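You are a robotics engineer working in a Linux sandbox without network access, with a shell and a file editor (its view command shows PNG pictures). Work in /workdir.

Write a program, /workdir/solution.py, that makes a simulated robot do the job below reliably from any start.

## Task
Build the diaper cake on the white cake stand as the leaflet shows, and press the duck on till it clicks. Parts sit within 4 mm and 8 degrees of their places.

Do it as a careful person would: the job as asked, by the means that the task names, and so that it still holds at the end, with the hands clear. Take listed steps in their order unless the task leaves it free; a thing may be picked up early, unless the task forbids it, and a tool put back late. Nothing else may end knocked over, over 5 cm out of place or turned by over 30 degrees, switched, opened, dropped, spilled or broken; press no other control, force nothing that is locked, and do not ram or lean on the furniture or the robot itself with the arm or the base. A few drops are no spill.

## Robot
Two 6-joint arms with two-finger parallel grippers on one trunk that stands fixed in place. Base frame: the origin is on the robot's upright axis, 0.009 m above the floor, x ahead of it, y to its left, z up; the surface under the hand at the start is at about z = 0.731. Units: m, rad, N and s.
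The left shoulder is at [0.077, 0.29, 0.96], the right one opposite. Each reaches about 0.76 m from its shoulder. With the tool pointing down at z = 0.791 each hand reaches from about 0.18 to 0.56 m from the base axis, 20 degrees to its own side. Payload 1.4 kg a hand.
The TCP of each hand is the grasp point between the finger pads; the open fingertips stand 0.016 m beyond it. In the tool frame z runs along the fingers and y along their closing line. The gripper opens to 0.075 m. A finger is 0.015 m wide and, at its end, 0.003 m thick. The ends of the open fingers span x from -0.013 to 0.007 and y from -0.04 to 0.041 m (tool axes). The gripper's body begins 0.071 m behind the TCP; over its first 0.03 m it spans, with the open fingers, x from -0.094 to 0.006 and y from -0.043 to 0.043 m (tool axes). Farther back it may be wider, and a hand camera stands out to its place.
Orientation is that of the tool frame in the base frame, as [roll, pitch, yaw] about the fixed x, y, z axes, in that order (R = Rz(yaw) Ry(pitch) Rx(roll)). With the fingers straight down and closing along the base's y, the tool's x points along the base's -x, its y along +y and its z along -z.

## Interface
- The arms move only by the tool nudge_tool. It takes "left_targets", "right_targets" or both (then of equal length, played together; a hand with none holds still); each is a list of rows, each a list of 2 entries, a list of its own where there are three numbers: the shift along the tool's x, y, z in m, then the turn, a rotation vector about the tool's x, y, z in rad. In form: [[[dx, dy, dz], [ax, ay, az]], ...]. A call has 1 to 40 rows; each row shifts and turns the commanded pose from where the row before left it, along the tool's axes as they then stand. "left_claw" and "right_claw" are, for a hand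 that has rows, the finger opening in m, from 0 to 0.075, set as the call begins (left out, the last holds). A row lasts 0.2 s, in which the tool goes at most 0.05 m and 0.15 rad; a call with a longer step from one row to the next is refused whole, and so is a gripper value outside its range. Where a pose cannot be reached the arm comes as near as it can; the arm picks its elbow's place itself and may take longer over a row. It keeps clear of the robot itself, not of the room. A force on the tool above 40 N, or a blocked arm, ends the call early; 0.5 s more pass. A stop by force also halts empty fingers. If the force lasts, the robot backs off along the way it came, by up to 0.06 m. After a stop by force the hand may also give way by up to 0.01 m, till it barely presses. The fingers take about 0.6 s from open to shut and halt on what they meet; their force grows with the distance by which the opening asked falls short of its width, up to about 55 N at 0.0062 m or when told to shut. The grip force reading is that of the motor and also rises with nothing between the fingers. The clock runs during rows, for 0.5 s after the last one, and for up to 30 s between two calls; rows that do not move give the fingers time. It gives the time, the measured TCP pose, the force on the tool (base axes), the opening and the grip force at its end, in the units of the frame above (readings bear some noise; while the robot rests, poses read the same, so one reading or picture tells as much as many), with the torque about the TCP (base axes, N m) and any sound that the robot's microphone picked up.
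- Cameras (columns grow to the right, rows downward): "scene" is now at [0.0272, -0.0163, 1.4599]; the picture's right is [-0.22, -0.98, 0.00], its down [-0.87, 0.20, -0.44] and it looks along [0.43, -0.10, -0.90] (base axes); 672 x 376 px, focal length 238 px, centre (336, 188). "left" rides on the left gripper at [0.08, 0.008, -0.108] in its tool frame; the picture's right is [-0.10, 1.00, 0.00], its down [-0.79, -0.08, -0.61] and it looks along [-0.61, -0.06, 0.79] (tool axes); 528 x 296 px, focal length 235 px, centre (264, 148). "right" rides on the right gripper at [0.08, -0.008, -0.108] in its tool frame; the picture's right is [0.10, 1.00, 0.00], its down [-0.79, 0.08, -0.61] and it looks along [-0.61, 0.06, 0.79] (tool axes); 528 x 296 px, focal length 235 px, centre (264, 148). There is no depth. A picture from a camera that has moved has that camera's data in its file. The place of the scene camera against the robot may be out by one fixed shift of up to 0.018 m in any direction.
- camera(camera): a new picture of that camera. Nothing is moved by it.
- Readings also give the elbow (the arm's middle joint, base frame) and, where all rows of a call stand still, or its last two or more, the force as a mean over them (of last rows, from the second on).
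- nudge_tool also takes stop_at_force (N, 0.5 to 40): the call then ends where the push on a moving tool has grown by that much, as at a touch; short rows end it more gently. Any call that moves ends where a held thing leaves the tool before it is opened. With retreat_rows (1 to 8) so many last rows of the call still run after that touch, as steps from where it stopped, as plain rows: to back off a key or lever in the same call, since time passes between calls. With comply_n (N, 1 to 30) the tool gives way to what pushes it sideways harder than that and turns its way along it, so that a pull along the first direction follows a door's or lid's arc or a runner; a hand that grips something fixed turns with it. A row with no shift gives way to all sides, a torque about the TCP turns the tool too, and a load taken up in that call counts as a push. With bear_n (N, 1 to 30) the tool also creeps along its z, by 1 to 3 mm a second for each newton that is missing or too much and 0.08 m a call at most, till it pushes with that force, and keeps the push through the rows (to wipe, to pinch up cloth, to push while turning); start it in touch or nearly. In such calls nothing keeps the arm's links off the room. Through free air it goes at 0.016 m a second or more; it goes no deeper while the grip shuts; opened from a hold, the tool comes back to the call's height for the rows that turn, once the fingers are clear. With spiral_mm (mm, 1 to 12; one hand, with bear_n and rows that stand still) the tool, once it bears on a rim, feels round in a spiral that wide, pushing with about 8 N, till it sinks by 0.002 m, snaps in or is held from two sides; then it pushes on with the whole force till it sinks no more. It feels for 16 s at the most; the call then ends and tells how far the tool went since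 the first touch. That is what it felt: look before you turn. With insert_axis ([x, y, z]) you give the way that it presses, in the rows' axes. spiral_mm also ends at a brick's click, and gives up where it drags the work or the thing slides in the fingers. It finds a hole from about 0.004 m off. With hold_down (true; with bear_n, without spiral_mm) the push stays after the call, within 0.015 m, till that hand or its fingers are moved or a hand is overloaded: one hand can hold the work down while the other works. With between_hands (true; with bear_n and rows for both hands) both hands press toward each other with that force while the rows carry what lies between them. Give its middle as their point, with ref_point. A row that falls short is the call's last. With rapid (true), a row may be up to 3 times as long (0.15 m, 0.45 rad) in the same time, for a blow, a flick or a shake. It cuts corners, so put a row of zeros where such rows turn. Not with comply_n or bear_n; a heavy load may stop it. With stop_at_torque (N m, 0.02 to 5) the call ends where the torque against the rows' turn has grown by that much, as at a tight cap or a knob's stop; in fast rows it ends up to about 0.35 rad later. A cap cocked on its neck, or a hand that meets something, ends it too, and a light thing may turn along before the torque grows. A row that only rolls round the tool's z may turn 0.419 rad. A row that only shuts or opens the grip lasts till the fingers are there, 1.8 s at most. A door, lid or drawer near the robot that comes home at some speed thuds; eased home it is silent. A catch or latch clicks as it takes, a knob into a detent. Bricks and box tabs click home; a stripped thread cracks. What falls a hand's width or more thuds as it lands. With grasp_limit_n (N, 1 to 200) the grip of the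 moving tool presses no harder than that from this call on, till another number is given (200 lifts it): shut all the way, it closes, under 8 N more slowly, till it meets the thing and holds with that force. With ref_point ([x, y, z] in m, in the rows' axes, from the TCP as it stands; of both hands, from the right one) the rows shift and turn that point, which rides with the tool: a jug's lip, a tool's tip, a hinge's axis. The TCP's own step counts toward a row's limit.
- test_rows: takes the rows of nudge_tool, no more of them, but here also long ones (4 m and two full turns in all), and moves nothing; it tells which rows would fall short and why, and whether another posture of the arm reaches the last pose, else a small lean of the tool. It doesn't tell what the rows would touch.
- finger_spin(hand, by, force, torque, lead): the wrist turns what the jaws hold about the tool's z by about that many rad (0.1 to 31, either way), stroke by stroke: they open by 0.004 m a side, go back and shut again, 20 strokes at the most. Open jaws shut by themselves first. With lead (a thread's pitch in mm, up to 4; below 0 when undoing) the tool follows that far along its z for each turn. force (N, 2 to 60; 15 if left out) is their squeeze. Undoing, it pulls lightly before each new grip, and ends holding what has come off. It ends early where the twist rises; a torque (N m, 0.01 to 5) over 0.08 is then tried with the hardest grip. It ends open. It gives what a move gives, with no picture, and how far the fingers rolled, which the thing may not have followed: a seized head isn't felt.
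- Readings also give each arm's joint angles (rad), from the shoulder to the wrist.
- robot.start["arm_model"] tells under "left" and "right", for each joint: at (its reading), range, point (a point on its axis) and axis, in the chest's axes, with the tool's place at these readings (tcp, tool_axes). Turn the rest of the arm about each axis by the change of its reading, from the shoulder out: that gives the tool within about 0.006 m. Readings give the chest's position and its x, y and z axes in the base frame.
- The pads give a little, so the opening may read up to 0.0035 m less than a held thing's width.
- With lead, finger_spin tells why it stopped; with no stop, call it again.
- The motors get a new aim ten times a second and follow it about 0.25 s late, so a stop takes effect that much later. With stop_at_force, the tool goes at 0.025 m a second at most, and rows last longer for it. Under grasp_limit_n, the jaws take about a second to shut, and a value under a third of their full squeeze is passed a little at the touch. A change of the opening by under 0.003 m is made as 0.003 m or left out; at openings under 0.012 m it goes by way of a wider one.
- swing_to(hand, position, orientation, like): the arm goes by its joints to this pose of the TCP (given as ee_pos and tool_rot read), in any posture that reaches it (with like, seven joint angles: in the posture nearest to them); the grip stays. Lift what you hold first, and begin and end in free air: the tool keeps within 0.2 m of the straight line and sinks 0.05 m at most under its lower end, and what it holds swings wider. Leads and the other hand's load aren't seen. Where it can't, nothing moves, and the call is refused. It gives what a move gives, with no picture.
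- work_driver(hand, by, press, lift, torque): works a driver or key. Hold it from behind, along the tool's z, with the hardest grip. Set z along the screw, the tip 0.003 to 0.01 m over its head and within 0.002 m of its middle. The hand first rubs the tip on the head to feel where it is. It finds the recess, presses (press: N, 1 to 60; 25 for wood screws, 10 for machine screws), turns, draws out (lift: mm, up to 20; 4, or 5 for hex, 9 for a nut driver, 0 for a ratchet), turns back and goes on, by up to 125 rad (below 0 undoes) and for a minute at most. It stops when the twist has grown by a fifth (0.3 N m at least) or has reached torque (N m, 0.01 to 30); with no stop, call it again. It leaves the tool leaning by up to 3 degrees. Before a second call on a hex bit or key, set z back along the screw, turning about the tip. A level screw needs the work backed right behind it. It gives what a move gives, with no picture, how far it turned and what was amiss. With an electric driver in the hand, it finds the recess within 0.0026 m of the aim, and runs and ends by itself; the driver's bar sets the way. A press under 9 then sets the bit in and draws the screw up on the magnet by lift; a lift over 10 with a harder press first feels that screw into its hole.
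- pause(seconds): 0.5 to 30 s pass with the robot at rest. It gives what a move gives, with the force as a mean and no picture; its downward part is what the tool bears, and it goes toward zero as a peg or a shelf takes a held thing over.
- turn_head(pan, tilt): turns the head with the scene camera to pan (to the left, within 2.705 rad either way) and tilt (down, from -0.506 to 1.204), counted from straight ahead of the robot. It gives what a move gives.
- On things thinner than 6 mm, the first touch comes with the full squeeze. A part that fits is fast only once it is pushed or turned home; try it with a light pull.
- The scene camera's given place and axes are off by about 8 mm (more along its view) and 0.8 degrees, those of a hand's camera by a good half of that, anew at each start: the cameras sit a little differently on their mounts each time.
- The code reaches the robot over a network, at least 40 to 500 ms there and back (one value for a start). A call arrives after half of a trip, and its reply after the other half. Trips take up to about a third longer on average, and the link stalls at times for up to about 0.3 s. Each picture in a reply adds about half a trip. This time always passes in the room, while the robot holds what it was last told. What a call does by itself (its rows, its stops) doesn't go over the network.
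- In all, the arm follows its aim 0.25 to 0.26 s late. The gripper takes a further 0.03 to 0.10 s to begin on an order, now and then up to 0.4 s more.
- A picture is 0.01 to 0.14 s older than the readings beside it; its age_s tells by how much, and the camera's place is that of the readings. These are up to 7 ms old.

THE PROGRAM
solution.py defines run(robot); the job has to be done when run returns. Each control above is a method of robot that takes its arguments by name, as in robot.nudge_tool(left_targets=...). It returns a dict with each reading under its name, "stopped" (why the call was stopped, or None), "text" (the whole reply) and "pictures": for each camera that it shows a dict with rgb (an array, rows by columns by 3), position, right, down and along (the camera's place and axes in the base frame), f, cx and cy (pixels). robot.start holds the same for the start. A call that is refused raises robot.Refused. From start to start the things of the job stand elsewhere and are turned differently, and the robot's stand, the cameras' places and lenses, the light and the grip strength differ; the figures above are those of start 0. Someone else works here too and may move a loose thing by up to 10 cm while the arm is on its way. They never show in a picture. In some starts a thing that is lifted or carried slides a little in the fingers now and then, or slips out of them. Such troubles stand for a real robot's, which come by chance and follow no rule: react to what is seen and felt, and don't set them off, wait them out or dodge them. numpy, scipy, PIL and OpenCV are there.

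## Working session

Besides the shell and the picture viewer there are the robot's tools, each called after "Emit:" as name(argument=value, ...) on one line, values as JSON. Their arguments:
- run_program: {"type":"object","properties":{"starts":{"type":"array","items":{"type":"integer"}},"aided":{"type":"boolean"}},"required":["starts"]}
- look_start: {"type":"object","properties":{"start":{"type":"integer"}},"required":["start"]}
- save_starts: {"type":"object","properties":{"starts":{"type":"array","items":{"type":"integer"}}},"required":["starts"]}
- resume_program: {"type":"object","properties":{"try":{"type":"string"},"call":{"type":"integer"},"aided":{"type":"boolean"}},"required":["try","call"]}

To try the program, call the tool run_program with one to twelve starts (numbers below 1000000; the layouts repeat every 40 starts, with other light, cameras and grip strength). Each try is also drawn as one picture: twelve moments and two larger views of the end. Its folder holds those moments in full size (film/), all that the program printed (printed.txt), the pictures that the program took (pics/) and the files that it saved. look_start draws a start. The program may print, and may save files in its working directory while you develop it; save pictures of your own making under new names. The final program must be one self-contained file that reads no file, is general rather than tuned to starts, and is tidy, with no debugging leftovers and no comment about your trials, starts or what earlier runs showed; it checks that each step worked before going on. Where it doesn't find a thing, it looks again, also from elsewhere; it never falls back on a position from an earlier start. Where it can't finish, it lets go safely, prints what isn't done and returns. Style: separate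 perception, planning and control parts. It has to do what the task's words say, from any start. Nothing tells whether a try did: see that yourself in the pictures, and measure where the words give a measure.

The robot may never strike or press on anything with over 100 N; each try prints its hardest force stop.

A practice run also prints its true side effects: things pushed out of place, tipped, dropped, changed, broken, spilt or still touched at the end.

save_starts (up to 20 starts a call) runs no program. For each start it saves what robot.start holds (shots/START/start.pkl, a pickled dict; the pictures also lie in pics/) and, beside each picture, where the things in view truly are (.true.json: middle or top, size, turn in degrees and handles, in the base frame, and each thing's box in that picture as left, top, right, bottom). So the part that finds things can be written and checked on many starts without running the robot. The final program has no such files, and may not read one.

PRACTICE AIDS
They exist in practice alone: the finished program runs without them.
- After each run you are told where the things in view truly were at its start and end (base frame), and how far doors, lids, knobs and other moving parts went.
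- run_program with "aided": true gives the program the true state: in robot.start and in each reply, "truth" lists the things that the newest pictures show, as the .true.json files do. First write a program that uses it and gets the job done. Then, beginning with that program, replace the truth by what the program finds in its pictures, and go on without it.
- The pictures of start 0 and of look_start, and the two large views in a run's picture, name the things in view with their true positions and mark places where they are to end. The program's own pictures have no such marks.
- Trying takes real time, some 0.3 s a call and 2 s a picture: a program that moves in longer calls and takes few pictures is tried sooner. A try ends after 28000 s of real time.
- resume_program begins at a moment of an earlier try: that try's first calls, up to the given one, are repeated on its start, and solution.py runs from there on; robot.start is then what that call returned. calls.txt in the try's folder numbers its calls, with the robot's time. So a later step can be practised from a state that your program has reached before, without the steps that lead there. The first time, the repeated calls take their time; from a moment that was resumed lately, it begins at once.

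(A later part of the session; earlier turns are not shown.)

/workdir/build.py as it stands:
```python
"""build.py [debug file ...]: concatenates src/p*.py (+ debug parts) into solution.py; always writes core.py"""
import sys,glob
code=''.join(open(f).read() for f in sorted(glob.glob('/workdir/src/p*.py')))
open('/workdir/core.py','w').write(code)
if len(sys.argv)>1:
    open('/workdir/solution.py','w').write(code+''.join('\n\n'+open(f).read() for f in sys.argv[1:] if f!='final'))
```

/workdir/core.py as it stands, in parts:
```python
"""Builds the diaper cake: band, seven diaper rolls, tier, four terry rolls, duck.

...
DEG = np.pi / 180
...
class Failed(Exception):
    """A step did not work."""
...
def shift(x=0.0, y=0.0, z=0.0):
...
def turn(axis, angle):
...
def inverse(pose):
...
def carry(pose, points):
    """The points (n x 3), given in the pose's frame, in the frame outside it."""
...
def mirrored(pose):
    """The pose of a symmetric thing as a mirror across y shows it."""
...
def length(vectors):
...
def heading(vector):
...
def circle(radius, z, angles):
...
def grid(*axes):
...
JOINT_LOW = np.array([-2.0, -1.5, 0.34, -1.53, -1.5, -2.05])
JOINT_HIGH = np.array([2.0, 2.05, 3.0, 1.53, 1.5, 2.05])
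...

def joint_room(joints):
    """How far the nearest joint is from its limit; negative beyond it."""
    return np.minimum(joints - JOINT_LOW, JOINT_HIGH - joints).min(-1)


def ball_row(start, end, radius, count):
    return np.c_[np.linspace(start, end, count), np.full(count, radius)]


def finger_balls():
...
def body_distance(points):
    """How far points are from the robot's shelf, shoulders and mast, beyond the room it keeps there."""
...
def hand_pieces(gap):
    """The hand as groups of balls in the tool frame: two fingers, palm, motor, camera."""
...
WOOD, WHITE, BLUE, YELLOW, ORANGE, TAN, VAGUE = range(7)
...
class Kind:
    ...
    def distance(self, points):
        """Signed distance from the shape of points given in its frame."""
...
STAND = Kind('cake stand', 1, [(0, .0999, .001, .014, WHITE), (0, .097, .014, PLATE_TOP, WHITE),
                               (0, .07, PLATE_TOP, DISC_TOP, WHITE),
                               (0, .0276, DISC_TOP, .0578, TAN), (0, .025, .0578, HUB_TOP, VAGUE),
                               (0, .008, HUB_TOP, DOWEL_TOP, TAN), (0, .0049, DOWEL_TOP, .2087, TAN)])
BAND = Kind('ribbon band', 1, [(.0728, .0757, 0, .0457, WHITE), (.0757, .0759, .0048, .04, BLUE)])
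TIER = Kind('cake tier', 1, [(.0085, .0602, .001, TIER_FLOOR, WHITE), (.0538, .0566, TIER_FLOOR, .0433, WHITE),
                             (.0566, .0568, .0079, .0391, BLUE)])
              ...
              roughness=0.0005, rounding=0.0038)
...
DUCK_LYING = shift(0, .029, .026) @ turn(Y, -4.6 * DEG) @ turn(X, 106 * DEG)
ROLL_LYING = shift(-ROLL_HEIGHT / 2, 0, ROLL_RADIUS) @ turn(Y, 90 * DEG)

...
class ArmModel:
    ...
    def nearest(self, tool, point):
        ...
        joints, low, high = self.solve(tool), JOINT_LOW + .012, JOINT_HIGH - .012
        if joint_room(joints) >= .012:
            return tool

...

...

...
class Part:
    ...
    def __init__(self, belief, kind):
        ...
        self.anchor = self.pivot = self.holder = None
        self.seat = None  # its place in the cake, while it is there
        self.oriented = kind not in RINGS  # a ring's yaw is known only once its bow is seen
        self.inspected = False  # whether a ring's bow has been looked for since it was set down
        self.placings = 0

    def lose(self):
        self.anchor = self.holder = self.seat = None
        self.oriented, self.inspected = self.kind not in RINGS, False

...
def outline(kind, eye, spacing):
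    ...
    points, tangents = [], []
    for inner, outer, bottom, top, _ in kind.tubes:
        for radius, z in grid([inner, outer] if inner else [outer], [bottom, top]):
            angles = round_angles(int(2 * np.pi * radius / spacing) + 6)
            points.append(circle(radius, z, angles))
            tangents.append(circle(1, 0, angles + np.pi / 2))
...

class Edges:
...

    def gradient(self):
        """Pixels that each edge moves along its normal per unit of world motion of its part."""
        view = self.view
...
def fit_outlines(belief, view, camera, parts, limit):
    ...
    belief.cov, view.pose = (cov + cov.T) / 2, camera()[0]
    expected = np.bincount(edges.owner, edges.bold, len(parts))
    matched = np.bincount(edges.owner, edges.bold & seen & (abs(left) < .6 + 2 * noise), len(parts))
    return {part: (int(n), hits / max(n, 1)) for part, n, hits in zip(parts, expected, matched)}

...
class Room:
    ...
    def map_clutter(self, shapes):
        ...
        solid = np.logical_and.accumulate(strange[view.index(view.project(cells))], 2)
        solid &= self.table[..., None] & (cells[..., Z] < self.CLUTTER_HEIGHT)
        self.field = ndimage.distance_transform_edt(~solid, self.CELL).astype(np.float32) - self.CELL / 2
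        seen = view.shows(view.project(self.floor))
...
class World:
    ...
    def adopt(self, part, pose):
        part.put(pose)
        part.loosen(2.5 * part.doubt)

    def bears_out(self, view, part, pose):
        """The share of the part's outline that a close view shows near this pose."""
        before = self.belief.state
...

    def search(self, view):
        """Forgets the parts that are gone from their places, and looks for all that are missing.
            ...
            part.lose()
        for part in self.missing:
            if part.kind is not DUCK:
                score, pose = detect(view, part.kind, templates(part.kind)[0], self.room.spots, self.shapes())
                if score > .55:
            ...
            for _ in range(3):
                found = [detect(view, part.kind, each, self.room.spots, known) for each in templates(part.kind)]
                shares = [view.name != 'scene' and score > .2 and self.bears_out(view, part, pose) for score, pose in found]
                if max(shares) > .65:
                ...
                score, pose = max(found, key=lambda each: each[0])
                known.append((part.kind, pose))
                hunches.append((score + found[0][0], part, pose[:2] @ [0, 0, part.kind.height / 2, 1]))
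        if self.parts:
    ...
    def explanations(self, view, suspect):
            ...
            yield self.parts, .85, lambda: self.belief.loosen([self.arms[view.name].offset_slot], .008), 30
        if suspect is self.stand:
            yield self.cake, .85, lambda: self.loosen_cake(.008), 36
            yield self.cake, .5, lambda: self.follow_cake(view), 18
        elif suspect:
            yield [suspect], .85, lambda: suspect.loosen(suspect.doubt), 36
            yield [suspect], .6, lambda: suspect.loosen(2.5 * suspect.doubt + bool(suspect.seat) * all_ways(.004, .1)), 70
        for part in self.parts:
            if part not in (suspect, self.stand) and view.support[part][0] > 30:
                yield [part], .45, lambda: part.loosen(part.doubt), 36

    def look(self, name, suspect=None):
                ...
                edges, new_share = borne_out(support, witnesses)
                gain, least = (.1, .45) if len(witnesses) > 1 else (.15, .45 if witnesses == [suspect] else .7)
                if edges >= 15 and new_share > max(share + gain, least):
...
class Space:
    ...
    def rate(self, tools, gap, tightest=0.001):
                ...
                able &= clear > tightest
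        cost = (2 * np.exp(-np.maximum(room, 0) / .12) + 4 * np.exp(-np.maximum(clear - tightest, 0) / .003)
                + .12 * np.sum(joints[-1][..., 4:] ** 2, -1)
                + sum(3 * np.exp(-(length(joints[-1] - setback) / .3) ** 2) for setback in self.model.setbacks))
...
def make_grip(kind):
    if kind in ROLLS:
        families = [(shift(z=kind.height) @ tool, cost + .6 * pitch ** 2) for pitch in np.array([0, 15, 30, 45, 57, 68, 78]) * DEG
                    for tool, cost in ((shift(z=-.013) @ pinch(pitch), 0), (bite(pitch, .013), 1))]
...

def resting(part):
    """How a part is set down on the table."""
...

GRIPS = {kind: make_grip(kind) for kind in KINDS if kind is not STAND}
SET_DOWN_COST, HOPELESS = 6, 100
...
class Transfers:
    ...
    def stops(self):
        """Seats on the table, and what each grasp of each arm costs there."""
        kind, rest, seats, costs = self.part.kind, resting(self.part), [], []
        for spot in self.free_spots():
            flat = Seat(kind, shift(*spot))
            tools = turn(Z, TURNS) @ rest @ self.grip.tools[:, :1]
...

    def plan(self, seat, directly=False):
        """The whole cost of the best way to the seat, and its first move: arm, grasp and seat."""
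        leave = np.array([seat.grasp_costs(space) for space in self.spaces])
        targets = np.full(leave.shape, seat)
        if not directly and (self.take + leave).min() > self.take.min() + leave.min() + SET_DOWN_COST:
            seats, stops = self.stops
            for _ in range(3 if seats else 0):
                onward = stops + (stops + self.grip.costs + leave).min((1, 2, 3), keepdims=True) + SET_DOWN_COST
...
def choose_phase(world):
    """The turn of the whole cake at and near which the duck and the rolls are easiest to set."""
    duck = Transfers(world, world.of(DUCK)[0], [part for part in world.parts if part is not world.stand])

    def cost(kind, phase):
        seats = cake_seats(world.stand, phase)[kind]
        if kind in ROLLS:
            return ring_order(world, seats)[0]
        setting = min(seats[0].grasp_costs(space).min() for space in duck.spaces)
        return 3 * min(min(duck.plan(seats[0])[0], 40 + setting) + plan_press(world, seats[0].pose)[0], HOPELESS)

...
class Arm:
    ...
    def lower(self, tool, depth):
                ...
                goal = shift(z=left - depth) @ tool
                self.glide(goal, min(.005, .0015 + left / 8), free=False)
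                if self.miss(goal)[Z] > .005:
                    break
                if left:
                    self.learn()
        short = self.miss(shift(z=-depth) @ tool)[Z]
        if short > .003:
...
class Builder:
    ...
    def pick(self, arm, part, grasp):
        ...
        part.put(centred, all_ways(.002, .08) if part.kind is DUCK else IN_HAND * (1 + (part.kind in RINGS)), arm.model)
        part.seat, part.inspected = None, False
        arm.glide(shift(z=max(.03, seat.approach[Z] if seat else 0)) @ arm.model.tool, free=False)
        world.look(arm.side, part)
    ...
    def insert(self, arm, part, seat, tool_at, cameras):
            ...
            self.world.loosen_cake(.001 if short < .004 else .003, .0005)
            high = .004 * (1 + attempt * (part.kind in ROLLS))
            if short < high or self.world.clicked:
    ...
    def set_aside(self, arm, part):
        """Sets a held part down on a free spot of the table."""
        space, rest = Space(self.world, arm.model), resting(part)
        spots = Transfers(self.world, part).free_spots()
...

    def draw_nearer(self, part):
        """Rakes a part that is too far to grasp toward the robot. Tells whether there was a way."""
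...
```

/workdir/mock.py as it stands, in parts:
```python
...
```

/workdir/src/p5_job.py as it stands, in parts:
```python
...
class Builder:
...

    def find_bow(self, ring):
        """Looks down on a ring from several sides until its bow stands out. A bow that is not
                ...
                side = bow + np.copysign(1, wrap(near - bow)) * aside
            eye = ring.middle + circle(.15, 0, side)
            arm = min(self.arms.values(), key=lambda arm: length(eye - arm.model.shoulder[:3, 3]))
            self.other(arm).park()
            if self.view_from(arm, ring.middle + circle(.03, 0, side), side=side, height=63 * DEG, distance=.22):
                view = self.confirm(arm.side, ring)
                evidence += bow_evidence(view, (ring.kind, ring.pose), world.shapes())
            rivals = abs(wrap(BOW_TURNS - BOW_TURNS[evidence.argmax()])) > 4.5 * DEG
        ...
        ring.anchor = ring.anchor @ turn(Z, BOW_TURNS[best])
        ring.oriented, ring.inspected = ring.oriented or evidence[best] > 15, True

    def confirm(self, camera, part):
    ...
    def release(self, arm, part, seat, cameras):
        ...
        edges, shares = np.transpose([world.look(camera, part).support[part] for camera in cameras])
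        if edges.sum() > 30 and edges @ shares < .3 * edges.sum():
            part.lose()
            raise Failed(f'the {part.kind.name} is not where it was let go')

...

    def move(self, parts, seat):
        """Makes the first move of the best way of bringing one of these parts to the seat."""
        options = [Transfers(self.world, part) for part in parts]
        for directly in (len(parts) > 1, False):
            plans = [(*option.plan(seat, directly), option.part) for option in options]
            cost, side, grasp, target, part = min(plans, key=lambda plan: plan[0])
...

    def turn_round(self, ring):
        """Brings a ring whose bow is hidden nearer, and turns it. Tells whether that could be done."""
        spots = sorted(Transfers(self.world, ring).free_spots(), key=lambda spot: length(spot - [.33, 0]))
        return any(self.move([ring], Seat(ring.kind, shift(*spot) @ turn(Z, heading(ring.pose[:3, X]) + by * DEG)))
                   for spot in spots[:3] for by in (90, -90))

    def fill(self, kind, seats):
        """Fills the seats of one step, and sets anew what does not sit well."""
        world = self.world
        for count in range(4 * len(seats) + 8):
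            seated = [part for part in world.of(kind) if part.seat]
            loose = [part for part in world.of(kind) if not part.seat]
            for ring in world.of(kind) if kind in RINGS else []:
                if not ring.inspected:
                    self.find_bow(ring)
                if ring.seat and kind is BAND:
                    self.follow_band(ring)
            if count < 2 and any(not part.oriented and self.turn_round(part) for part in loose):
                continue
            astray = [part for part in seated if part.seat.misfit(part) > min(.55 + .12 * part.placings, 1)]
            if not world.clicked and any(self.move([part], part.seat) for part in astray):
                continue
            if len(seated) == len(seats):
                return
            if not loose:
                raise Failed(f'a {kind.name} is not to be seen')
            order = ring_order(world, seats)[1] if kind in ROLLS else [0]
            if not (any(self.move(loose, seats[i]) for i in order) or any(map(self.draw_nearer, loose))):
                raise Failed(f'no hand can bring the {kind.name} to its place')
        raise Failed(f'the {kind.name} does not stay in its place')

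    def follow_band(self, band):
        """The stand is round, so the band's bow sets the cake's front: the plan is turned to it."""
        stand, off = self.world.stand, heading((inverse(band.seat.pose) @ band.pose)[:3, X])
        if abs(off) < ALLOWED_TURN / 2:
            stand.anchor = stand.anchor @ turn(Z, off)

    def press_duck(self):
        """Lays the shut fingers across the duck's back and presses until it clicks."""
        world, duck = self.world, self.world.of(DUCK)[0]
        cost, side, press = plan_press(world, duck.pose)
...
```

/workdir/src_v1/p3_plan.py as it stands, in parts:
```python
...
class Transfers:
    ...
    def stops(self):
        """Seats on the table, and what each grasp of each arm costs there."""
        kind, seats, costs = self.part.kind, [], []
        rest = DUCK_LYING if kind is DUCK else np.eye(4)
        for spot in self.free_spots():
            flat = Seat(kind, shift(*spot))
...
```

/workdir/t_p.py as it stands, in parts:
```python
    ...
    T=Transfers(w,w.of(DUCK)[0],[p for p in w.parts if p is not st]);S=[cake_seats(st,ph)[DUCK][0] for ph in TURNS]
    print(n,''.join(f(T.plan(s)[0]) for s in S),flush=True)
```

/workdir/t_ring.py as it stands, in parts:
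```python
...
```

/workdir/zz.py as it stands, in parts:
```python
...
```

```bash
cd /workdir && cat > tt.py <<'E'
"""tt.py RUN START idx...: true cake parts relative to the stand"""
import pickle,sys,numpy as np
log,looks=pickle.load(open(f'runs/{int(sys.argv[1]):03d}_start{sys.argv[2]}/log.pkl','rb'))
for i in map(int,sys.argv[3:]):
    T=log[i-1][2].get('truth') or [];S=[t for t in T if t['name']=='cake stand']
    if S: print(i,*[f"{t['name'][:2]}({d[0]:.0f},{d[1]:.0f},{d[2]:.0f})t{t['tilt']}" for t in T for d in [(np.array(t['centre'])-S[0]['centre'])*1e3+[0,0,105]] if np.hypot(*d[:2])<110 and t is not S[0]])
E
python tt.py 19 25 204 212 215 226 233; python aim.py 19 25 left 220 232 | cut -c1-150;  python zz.py 19,25,226,.59,.175,.07,.06 19,25,227,.59,.175,.08,.08
```

```text
204 ri(2,2,39)t0 di(42,-27,63)t0 di(14,48,107)t1 di(3,-48,63)t0 di(49,16,63)t0
212 ri(2,2,39)t0 di(42,-27,63)t0 di(18,46,67)t0 di(3,-48,63)t0 di(49,16,63)t0
215 ri(2,2,39)t0 di(42,-27,63)t0 di(17,45,116)t0 di(3,-48,63)t0 di(49,16,63)t0
226 ri(2,2,39)t0 di(42,-27,63)t0 di(17,47,117)t1 di(3,-48,63)t0 di(49,17,63)t0
233 ri(2,2,39)t0 di(42,-27,63)t0 di(13,47,113)t1 di(3,-48,63)t0 di(49,17,63)t0
220 5 [-0.08  0.94  0.91  0.92  0.69  1.11] [ -2   4  27 -18  12 -10] [-3.8 -2.7 -8.7] [1.6, -0.2, 1.5] 395.0
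221 5 [-0.08  0.93  0.94  0.91  0.7   1.1 ] [-4  6  7 -8  6 -8] [-1.5 -3.  -4.4] [1.6, 0.6, 1.4] 396.6
222 5 [-0.08  0.93  0.94  0.91  0.69  1.1 ] [-5 11 -5 -3 10 -6] [-0.4 -4.1 -3.7] [-2.3, -0.4, 0.5] 398.3
223 5 [-0.08  0.93  0.94  0.9   0.7   1.1 ] [ -5  16 -14   5   9  -6] [-0.2 -4.2 -3.5] [7.6, 0.7, 1.7] 399.9
224 4 [-0.08  0.93  0.98  0.86  0.69  1.1 ] [-4 23 -3 -4 11 -6] [ -1.6  -3.6 -10.3] [1.4, 0.4, 1.1] 401.3
225 2 [-0.08  0.93  0.93  0.91  0.7   1.1 ] [ -4  19 -19   5   9  -5] [ 0.8 -3.9 -3.9] [-6.1, -0.2, -0.2] 402.4
228 5 [-0.08  0.93  0.93  0.92  0.7   1.11] [ -7  12  -9  -7   6 -11] [ 1.1 -5.3 -2.6] [-10.9, -0.2, -2.5] 404.8
229 5 [-0.08  0.93  0.92  0.92  0.7   1.1 ] [-3 15 -3 -6  7 -9] [-0.1 -3.1 -5.9] [-1.7, 0.0, -0.2] 406.4
230 5 [-0.08  0.93  0.94  0.91  0.7   1.1 ] [ -4  17 -11   1   9  -2] [-0.  -3.6 -5. ] [0.2, 1.3, -0.2] 408.0
231 4 [-0.09  0.94  0.96  0.87  0.7   1.1 ] [ -2  17  13 -17  10   6] [ -1.5  -2.4 -11.1] [0.7, 0.5, 0.7] 409.5
232 2 [-0.08  0.93  0.94  0.92  0.7   1.1 ] [ 10 -14 -30  -2   9   5] [ 9.1  3.3 17.5] [-0.2, -0.8, -2.6] 410.5
```

View /workdir/v/a.png

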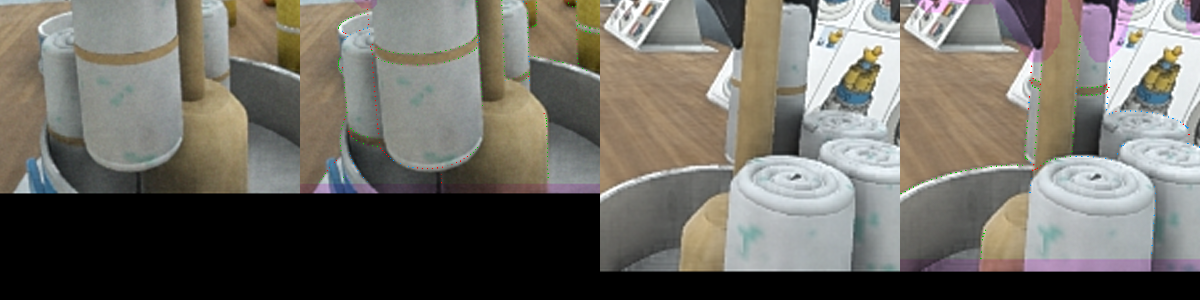

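```bash
cd /workdir && cat > /tmp/ed7.py <<'E'
import sys; sys.path.insert(0,'/workdir'); from ed import *
# elbow room by reach
between('p0',"def joint_room(joints):","def ball_row",'''def joint_room(joints):
    """How far the nearest joint is from its limit; negative beyond it. A nearly straight elbow
    counts by the little reach that it has left."""
    room = np.minimum(joints - JOINT_LOW, JOINT_HIGH - joints).min(-1)
    bend = joints[..., 2] - JOINT_LOW[2]
    return np.minimum(room, .45 * bend * (abs(bend) + .25))


''')
sub('p1',"        if joint_room(joints) >= .012:\n","        if (joints >= low).all() and (joints <= high).all():\n")
sub('p3',"        cost = (2 * np.exp(-np.maximum(room, 0) / .12) + 4 * np.exp(-np.maximum(clear - tightest, 0) / .003)\n","        cost = (2 * np.exp(-abs(room) / .12) + 8 * np.exp(-abs(room) / .03) + 4 * np.exp(-abs(clear - tightest) / .003)\n")
# thin stripes, decidable edges
sub('p1',"    for inner, outer, bottom, top, _ in kind.tubes:\n        for radius, z in grid","    for inner, outer, bottom, top, _ in kind.tubes:\n        if np.hypot(outer - inner, top - bottom) < 1.6 * spacing:\n            continue\n        for radius, z in grid")
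sub('p1',"    def gradient(self):\n",'''    def filled(self):
        """Whether the part's own colour is seen just inside each edge."""
        rows = np.arange(len(self.pixels))
        inside = self.across(self.view.colours, 3 * (2.0 * self.front[:, None] - 1))[:, 0]
        return inside[rows, self.colours[rows, self.front]] > .5

    def gradient(self):
''')
between('p1',"    expected = np.bincount(edges.owner, edges.bold","    return {part: (int(n)",'''    there = seen & (abs(left) < .6 + 2 * noise)
    blended = ~there & edges.filled() & (edges.colours.max(1) == WHITE)  # the backdrop may be pale, too
    expected = np.bincount(edges.owner, edges.bold * np.where(blended, .3, 1), len(parts))
    matched = np.bincount(edges.owner, edges.bold & there, len(parts))
''')
between('p2',"        if suspect is self.stand:\n            yield self.cake","        for part in self.parts:\n            if part not in (suspect",'''        if suspect is self.stand:
            yield self.cake, .85, lambda: self.loosen_cake(.008), 36
            yield self.cake, .5, lambda: self.follow_cake(view), 18
        elif suspect and suspect.holder and suspect.holder.side != view.name:
            yield [suspect], .85, lambda: self.belief.loosen([suspect.holder.offset_slot], .01), 30
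        elif suspect:
            yield [suspect], .85, lambda: suspect.loosen(suspect.doubt), 36
            yield [suspect], .6, lambda: suspect.loosen(2.5 * suspect.doubt + bool(suspect.seat) * all_ways(.004, .1)), 70
''')
sub('p2',"            if part not in (suspect, self.stand) and view.support[part][0] > 30:","            if part not in (suspect, self.stand) and not part.holder and view.support[part][0] > 30:")
sub('p2',"(.15, .45 if witnesses == [suspect] else .7)","(.15, .45 if witnesses == [suspect] and not suspect.seat else .7)")
# persistent lowering
sub('p4',"""                self.glide(goal, min(.005, .0015 + left / 8), free=False)
""","""                self.glide(goal, min(.005, .0015 + left / 8), free=False)
                for _ in range(2):
                    if self.miss(goal)[Z] > (.005 if left else .0025):
                        self.learn()
                        self.glide(goal, .002, free=False)
""")
sub('p5',"high = .004 * (1 + attempt * (part.kind in ROLLS))","high = .006 + .003 * attempt if part.kind in ROLLS else .004")
sub('p3',"57, 68, 78]","57, 67, 74]")
# duck rests
between('p3',"def resting(part):","GRIPS = {",'''def restings(kind):
    """The ways in which a kind of part is set down on the table."""
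    return [DUCK_LYING, mirrored(DUCK_LYING), np.eye(4)] if kind is DUCK else [np.eye(4)]


''')
sub('p3',"""        kind, rest, seats, costs = self.part.kind, resting(self.part), [], []
        for spot in self.free_spots():
""","""        kind, seats, costs = self.part.kind, [], []
        for spot, rest in itertools.product(self.free_spots(), restings(kind)):
""")
sub('p3',"for _ in range(3 if seats else 0):","for _ in range(4 if seats else 0):")
between('p5',"        space, rest = Space(self.world, arm.model), resting(part)","    def draw_nearer",'''        space, spots = Space(self.world, arm.model), Transfers(self.world, part).free_spots()
        if not spots:
            raise Failed(f'there is no room for the {part.kind.name} on the table')
        rests = np.vstack([turn(Z, TURNS) @ rest for rest in restings(part.kind)])
        costs = np.array([Seat(part.kind, shift(*spot)).rate(space, rests @ inverse(part.local), -.002)[0] for spot in spots])
        spot, way = np.unravel_index(costs.argmin(), costs.shape)
        self.place(arm, part, Seat(part.kind, shift(*spots[spot]) @ rests[way]))

''')
E
python /tmp/ed7.py && python build.py && cat > t_last.py <<'E'
from mock import *
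w=mock(16);p=min(w.of(DIAPER),key=lambda p:length(p.middle[:2]-[.22,.34]));m=w.arms['left']
T=p.pose@GRIPS[DIAPER].tools;B=np.vstack(hand_pieces(.068));names=np.concatenate([[n]*len(b) for n,b in zip('f f palm motor cam'.split(),hand_pieces(.075))])
for f,k in ((0,17),(0,20),(0,30),(0,33),(2,16),(2,32)):
  for t in (T[f,k],pre_grasp(T[f,k])):
    q=m.solve(t);C=carry(t,B[:,:3]);u=carry(inverse(m.frames(q)[1]),C);u[:,2]-=u[:,2].clip(0,.264)
    a=body_distance(C)-B[:,3];b=length(u)-.05-B[:,3];print(f,k,q,f'body {a.min()*1e3:.0f}',names[a.argmin()],f'own {b.min()*1e3:.0f}',names[b.argmin()],(w.room.distance(C)-B[:,3]).min().round(3))
E
python t_last.py; (python t_ring.py 4 10 22 25 > /tmp/a.txt 2>&1 &  time python t_p.py 10 4 >/tmp/b.txt 2>&1; wait); cat /tmp/a.txt /tmp/b.txt
```

```text
0 17 [ 0.03 -0.1   2.65  0.59  0.    0.92] body 3 f own 62 cam 0.001
0 17 [ 0.03 -0.26  2.5   0.91  0.    0.92] body 15 f own 41 f 0.013
0 20 [ 0.12 -0.04  2.6   0.59  0.    0.49] body -1 cam own 17 cam 0.013
0 20 [ 0.12 -0.2   2.45  0.89  0.    0.49] body 11 cam own 15 cam 0.023
0 30 [ 0.45 -0.1   2.65  0.59 -0.   -0.93] body -3 f own 63 cam -0.002
0 30 [ 0.45 -0.27  2.5   0.91 -0.   -0.93] body 13 f own 41 f 0.016
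0 33 [ 0.5  -0.18  2.72  0.61 -0.   -1.41] body -11 f own 58 motor -0.004
0 33 [ 0.5  -0.36  2.56  0.94 -0.   -1.41] body 14 f own 40 f 0.013
2 16 [ 0.27 -0.24  2.73  0.59  0.25  1.33] body -5 f own 56 motor -0.008
2 16 [ 0.3  -0.4   2.57  0.92  0.26  1.36] body 11 f own 35 f 0.013
2 32 [ 0.21 -0.22  2.71  0.63 -0.26 -1.52] body -2 f own 56 motor -0.004
2 32 [ 0.18 -0.38  2.55  0.96 -0.26 -1.55] body 14 f own 39 f 0.012
4 [13, 13, 15, 15, 111, 111, 19, 15, 14, 13] [7, 7, 6] 20s
10 [14, 14, 16, 17, 18, 16, 15, 14, 13, 13] [8, 6, 6] 21s
22 [12, 13, 13, 13, 11, 11, 11, 11, 11, 12] [11, 9, 8] 22s
25 [12, 13, 12, 11, 11, 11, 11, 11, 11, 11] [7, 6, 6] 22s
10 ..edddddddddddddddde................
4 gggggggh...................ihhgggggg
real	0m29.406s
user	0m25.699s
sys	0m3.456s
```

```bash
cd /workdir && cat > /tmp/ed8.py <<'E'
import sys; sys.path.insert(0,'/workdir'); from ed import *
sub('p2',"        solid &= self.table[..., None] & (cells[..., Z] < self.CLUTTER_HEIGHT)\n","        solid &= (self.table & (body_distance(self.floor) > .02))[..., None] & (cells[..., Z] < self.CLUTTER_HEIGHT)\n")
sub('p0',"ROLL_LYING =","DUCK_TOPPLING = shift(0, -.011, .063) @ turn(X, 200 * DEG)  # on its head, about to sink to its other side\nROLL_LYING =")
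between('p3',"def restings(kind):","GRIPS = {",'''def resting(part, duck_pose=DUCK_LYING):
    """How a part is set down on the table."""
    if part.kind is not DUCK:
        return np.eye(4)
    left_side_up = (-part.local[Z, Y] if part.holder else part.pose[Z, Y]) > -.2
    return duck_pose if left_side_up else mirrored(duck_pose)


''')
sub('p3',"""        kind, seats, costs = self.part.kind, [], []
        for spot, rest in itertools.product(self.free_spots(), restings(kind)):
""","""        kind, rest, seats, costs = self.part.kind, resting(self.part), [], []
        for spot in self.free_spots():
""")
sub('p3',"for _ in range(4 if seats else 0):","for _ in range(3 if seats else 0):")
sub('p3','''    def plan(self, seat, directly=False):
        """The whole cost of the best way to the seat, and its first move: arm, grasp and seat."""
        leave = np.array([seat.grasp_costs(space) for space in self.spaces])
        targets = np.full(leave.shape, seat)
''','''    def plan(self, goals, directly=False):
        """The whole cost of the best way to one of these seats, and its first move: arm, grasp and seat."""
        leave = np.array([[seat.grasp_costs(space) for space in self.spaces] for seat in goals])
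        targets, leave = np.array(goals)[leave.argmin(0)], leave.min(0)
''')
sub('p3',"""        setting = min(seats[0].grasp_costs(space).min() for space in duck.spaces)
        return 3 * min(min(duck.plan(seats[0])[0], 40 + setting) + plan_press""","""        return 3 * min(duck.plan(seats)[0] + plan_press""")
sub('p3',"if part is not world.stand])\n\n    def cost(kind","if part is not world.stand])\n    if not np.isfinite(duck.take).any():  # it will be drawn nearer\n        duck.take = duck.stops[1].min(0, initial=np.inf) + duck.grip.costs\n\n    def cost(kind")
sub('p5',"        rests = np.vstack([turn(Z, TURNS) @ rest for rest in restings(part.kind)])","        rests = turn(Z, TURNS) @ resting(part)")
sub('p5','''    def move(self, parts, seat):
        """Makes the first move of the best way of bringing one of these parts to the seat."""''','''    def move(self, parts, seats):
        """Makes the first move of the best way of bringing one of the parts to one of the seats.
        Tells whether there was a way."""''')
sub('p5',"option.plan(seat, directly)","option.plan(seats, directly)")
between('p5',"    def turn_round(self, ring):","    def follow_band",'''    def turn_round(self, ring):
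        """Brings a ring whose bow is hidden nearer, and turns it. Tells whether there was a way."""
        spots = sorted(Transfers(self.world, ring).free_spots(), key=lambda spot: length(spot - [.33, 0]))
        turns = turn(Z, heading(ring.pose[:3, X]) + np.array([90, 135, -135, -90]) * DEG)
        return bool(spots) and self.move([ring], [Seat(ring.kind, shift(*spot) @ each) for spot in spots[:3] for each in turns])

    def turn_over(self, duck):
        """Lays the duck on its other side. Tells whether there was a way."""
        room, poses = self.world.room, turn(Z, TURNS[::3]) @ resting(duck, DUCK_TOPPLING)
        seats = [Seat(DUCK, shift(*spot) @ pose) for spot in Transfers(self.world, duck).free_spots()
                 if room.inland[room.cells(np.r_[spot, 0])[:2]] > .1 for pose in poses]
        return bool(seats) and self.move([duck], seats)

    def fill(self, kind, seats):
        """Fills the seats of one step, and sets anew what does not sit well."""
        world = self.world
        for count in range(4 * len(seats) + 10):
            if len(world.of(kind)) < kind.count and all(part.seat for part in world.of(kind)):
                self.take_stock()
            seated = [part for part in world.of(kind) if part.seat]
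            loose = [part for part in world.of(kind) if not part.seat]
            for part in seated + loose:
                if not part.inspected:
                    self.inspect(part)
            if count < 2 and any(not part.oriented and self.turn_round(part) for part in loose):
                continue
            astray = [part for part in seated if part.seat.misfit(part) > min(.5 + .12 * part.placings, 1)]
            if not world.clicked and any(self.move([part], [part.seat]) for part in astray):
                continue
            if len(seated) == len(seats):
                return
            if not loose:
                raise Failed(f'a {kind.name} is not to be seen')
            order = ring_order(world, seats)[1] if kind in ROLLS else [0]
            if not (any(self.move(loose, [seats[i]]) for i in order) or any(map(self.draw_nearer, loose))
                    or kind is DUCK and self.turn_over(loose[0])):
                raise Failed(f'no hand can bring the {kind.name} to its place')
        raise Failed(f'the {kind.name} does not stay in its place')

    def inspect(self, part):
        """Finds out which way a part faces, where that matters."""
        if part.kind in RINGS:
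            self.find_bow(part)
        if part.kind is BAND and part.seat:
            self.follow_band(part)
        if part.kind is DUCK and part.seat:
            part.loosen(on_table(0, .12))
            for height, aside in ((50, 0), (70, 180)):
                side = heading(part.pose[:3, X]) + aside * DEG
                self.look_at(part, side, height * DEG)
        part.inspected = True

''')
sub('p5',"""            eye = ring.middle + circle(.15, 0, side)
            arm = min(self.arms.values(), key=lambda arm: length(eye - arm.model.shoulder[:3, 3]))
            self.other(arm).park()
            if self.view_from(arm, ring.middle + circle(.03, 0, side), side=side, height=63 * DEG, distance=.22):
                view = self.confirm(arm.side, ring)
""","""            view = self.look_at(ring, side, 63 * DEG)
            if view:
""")
sub('p5',"        ring.oriented, ring.inspected = ring.oriented or evidence[best] > 15, True\n","        ring.oriented |= evidence[best] > 15\n")
sub('p5',"    def find_bow(self, ring):",'''    def look_at(self, part, side, height):
        """A close view of the part from about this compass direction and elevation, or None."""
        eye = part.middle + circle(.15, 0, side)
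        arm = min(self.arms.values(), key=lambda arm: length(eye - arm.model.shoulder[:3, 3]))
        self.other(arm).park()
        if self.view_from(arm, part.middle + circle(.4 * part.kind.radius, 0, side), side=side, height=height, distance=.21):
            return self.confirm(arm.side, part)
        return None

    def find_bow(self, ring):''')
sub('p5',"        if edges.sum() > 30 and edges @ shares < .3 * edges.sum():\n            part.lose()\n            raise Failed(f'the {part.kind.name} is not where it was let go')",
"        if seat.pose[Z, Z] < -.8 or edges.sum() > 30 and (shares * (edges >= 10)).max() < .35:\n            part.lose()\n            raise Failed(f'the {part.kind.name} has not stayed as it was let go')")
# things on the stand are not on the table
sub('p2',"""        for part in self.missing:
            if part.kind is not DUCK:
                score, pose = detect(view, part.kind, templates(part.kind)[0], self.room.spots, self.shapes())""","""        for part in self.missing:
            if part.kind is not DUCK:
                score, pose = detect(view, part.kind, templates(part.kind)[0], self.open_spots(), self.shapes())""")
sub('p2',"detect(view, part.kind, each, self.room.spots, known)","detect(view, part.kind, each, self.open_spots(), known)")
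sub('p2',"    def search(self, view):",'''    def open_spots(self):
        """The spots of the table that the stand does not cover."""
        spots = self.room.spots
        return spots[length(spots - self.stand.middle[:2]) > STAND.radius + .01] if self.of(STAND) else spots

    def search(self, view):''')
E
python /tmp/ed8.py && python build.py && sed -n '/def take_stock/,/def look_at/p' src/p5_job.py
```

```text
    def take_stock(self):
        """Clears and empties the hands, and finds everything on the table anew."""
        world = self.world
        if world.room:
            self.park()
        hunches = world.survey()
        for arm in self.arms.values():
            if arm.load:
                self.set_aside(arm, arm.load)
                arm.park()
            if not arm.model.calibrated and world.stand in world.parts:
                self.calibrate(arm)
        for x, y in hunches + list(grid([.58, .33], [-.48, -.16, .16, .48])):
            if world.missing:
                arm = self.arms['left' if y > 0 else 'right']
                self.other(arm).park()
                if self.view_from(arm, (x, y, 0), height=75 * DEG, distance=.32):
                    world.search(world.look(arm.side))
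        if world.stand in world.missing:
            raise Failed('the cake stand is not to be seen')

    def look_at(self, part, side, height):
```

```bash
cd /workdir && cat > t_seat.py <<'E'
from ov import *
A={True:[],False:[]}
for s in map(int,sys.argv[1:]):
    get,L,log=load(19,s);last=max(L);fin=[p for n,p in L[last][3] if n=='diaper roll' and p[2,3]>.015]
    for i in sorted(L)[8::2]:
        name,pose,hid,shapes,_=L[i];S=[p for n,p in shapes if n=='cake stand'][0]
        if name=='scene' or length(pose[:3,3]-S[:3,3])>.42 or any(n=='cake tier' and p[2,3]>.01 for n,p in shapes) or any(n=='ribbon band' and length(p[:3,3]-S[:3,3])>.02 for n,p in shapes): continue
        v,sh,T=get(i)
        for P in fin:
            j=[n for n,(k,p) in enumerate(sh) if k is DIAPER and length(p[:2,3]-P[:2,3])<.03]
            if j and sh[j[0]][1][2,3]>.0215: continue
            E=Edges(v,sh if j else sh+[(DIAPER,P)]);t,ok=E.find(np.full(len(E.owner),2.3));m=E.owner==(j[0] if j else len(sh))
            if m.sum()>25: A[bool(j)].append((ok&(abs(t)<1.6))[m].mean())
for k,a in A.items(): print(k,len(a),np.percentile(a,[0,2,10,50,90,98,100]))
E
python t_seat.py 1 2 & python t_seat.py 24 25; wait
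```

```text
True 62 [0.4  0.59 0.69 0.93 1.   1.   1.  ]
False 143 [0.   0.   0.01 0.1  0.3  0.49 0.58]
True 119 [0.29 0.52 0.69 0.9  1.   1.   1.  ]
False 254 [0.   0.   0.   0.08 0.32 0.44 0.57]
```

```bash
cd /workdir && cat > /tmp/ed9.py <<'E'
import sys; sys.path.insert(0,'/workdir'); from ed import *
between('p1',"    expected = np.bincount(edges.owner, edges.bold","    return {part: (int(n)",'''    worth = np.where(edges.bold, np.where(blended, .3, 1), .5)
    expected, matched = (np.bincount(edges.owner, counts, len(parts)) for counts in (worth, worth * there))
''')
sub('p1',"        self.seat = None  # its place in the cake, while it is there\n","        self.seat = None  # its place in the cake, while it is there\n        self.lost_at = None  # the seat at which it went missing\n")
sub('p1',"    def lose(self):\n","    def lose(self):\n        self.lost_at = self.seat or self.lost_at\n")
sub('p2',"""        part.put(pose)
        part.loosen(2.5 * part.doubt)
""","""        part.put(pose)
        if part.lost_at and part.lost_at.misfit(part) < 1:
            part.seat = part.lost_at
        part.loosen(part.doubt * (.5 if part.seat else 2.5))
""")
sub('p2',"""                shares = [view.name != 'scene'""","""                if part.lost_at and self.of(STAND) and all(other.seat is not part.lost_at for other in self.parts):
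                    found.append((.3, part.lost_at.pose))
                shares = [view.name != 'scene'""")
sub('p2',"""                known.append((part.kind, pose))
""","""                known.append((part.kind, pose))
""")
sub('p5',"        part.seat, part.inspected = None, False\n","        part.seat, part.lost_at, part.inspected = None, None, False\n")
E
python /tmp/ed9.py && sed -i 's/T.plan(s)/T.plan([s])/' t_p.py && cat > e7.py <<'E'
_init = Failed.__init__
Failed.__init__ = lambda s, *a: (say('FAILED', *a), _init(s, *a))[1]
hook(Builder, 'inspect', after=lambda b, o, p: p.kind not in ROLLS and say('BOW', p.oriented, state(b.world, p)))
hook(Builder, 'release', after=lambda b, o, arm, part, seat, c: say('RELEASED', f'misfit {seat.misfit(part):.2f}', state(b.world, part)))
MOST_SETBACKS = 7
def run(robot):
    robot = Recorder(robot)
    try: Builder(robot).build()
    except Exception: print(traceback.format_exc()[-400:])
    robot.camera(camera='scene')
    robot.save()
E
cat > e9.py <<'E'
_init = Failed.__init__
Failed.__init__ = lambda s, *a: (say('FAILED', *a), _init(s, *a))[1]
hook(Builder, 'inspect', after=lambda b, o, p: p.kind not in ROLLS and say('BOW', p.oriented, state(b.world, p)))
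hook(Builder, 'release', after=lambda b, o, arm, part, seat, c: say('RELEASED', f'misfit {seat.misfit(part):.2f}', state(b.world, part)))
MOST_SETBACKS = 5
def run(robot):
    robot = Recorder(robot); b = Builder(robot)
    def choose():
        w = b.world; w.stand.anchor = shift(*w.stand.anchor[:3, 3])
        b.seats = {DUCK: cake_seats(w.stand, choose_phase(w) + np.pi)[DUCK]}
    b.choose_seats = choose
    try: b.build()
    except Exception: print(traceback.format_exc()[-400:])
    robot.camera(camera='scene')
    robot.save()
E
python build.py dbg.py e9.py && cat > t_last.py <<'E'
from mock import *
for n in (0,2,5,21,25,7):
    w=mock(n);d=w.of(DUCK)[0];T=Transfers(w,d);poses=turn(Z,TURNS[::3])@resting(d,DUCK_TOPPLING)
    print(n,T.take.min(),T.plan([Seat(DUCK,shift(*s)@p) for s in T.free_spots() for p in poses])[0])
pts=grid(*[np.linspace(-.04,.07,56)]*3);pts=pts[DUCK.distance(pts)<0];print(carry(DUCK_TOPPLING,pts).min(0)*1e3,carry(DUCK_TOPPLING,pts).mean(0)*1e3,carry(DUCK_LYING,pts).min(0)*1e3)
w=mock(21);w.stand.anchor=shift(*w.stand.anchor[:3,3]);print(choose_phase(w)/DEG)
E
python t_last.py
```

```text
0 1.5465100930110536 inf
2 1.3742588075089786 inf
5 1.9064225557149053 inf
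21 inf inf
25 1.7421066457988164 inf
7 1.6358115291421518 inf
[-32.   -24.16   0.81] [ 1.69 -1.18 36.09] [-30.97 -34.17  -0.2 ]
75.0
```

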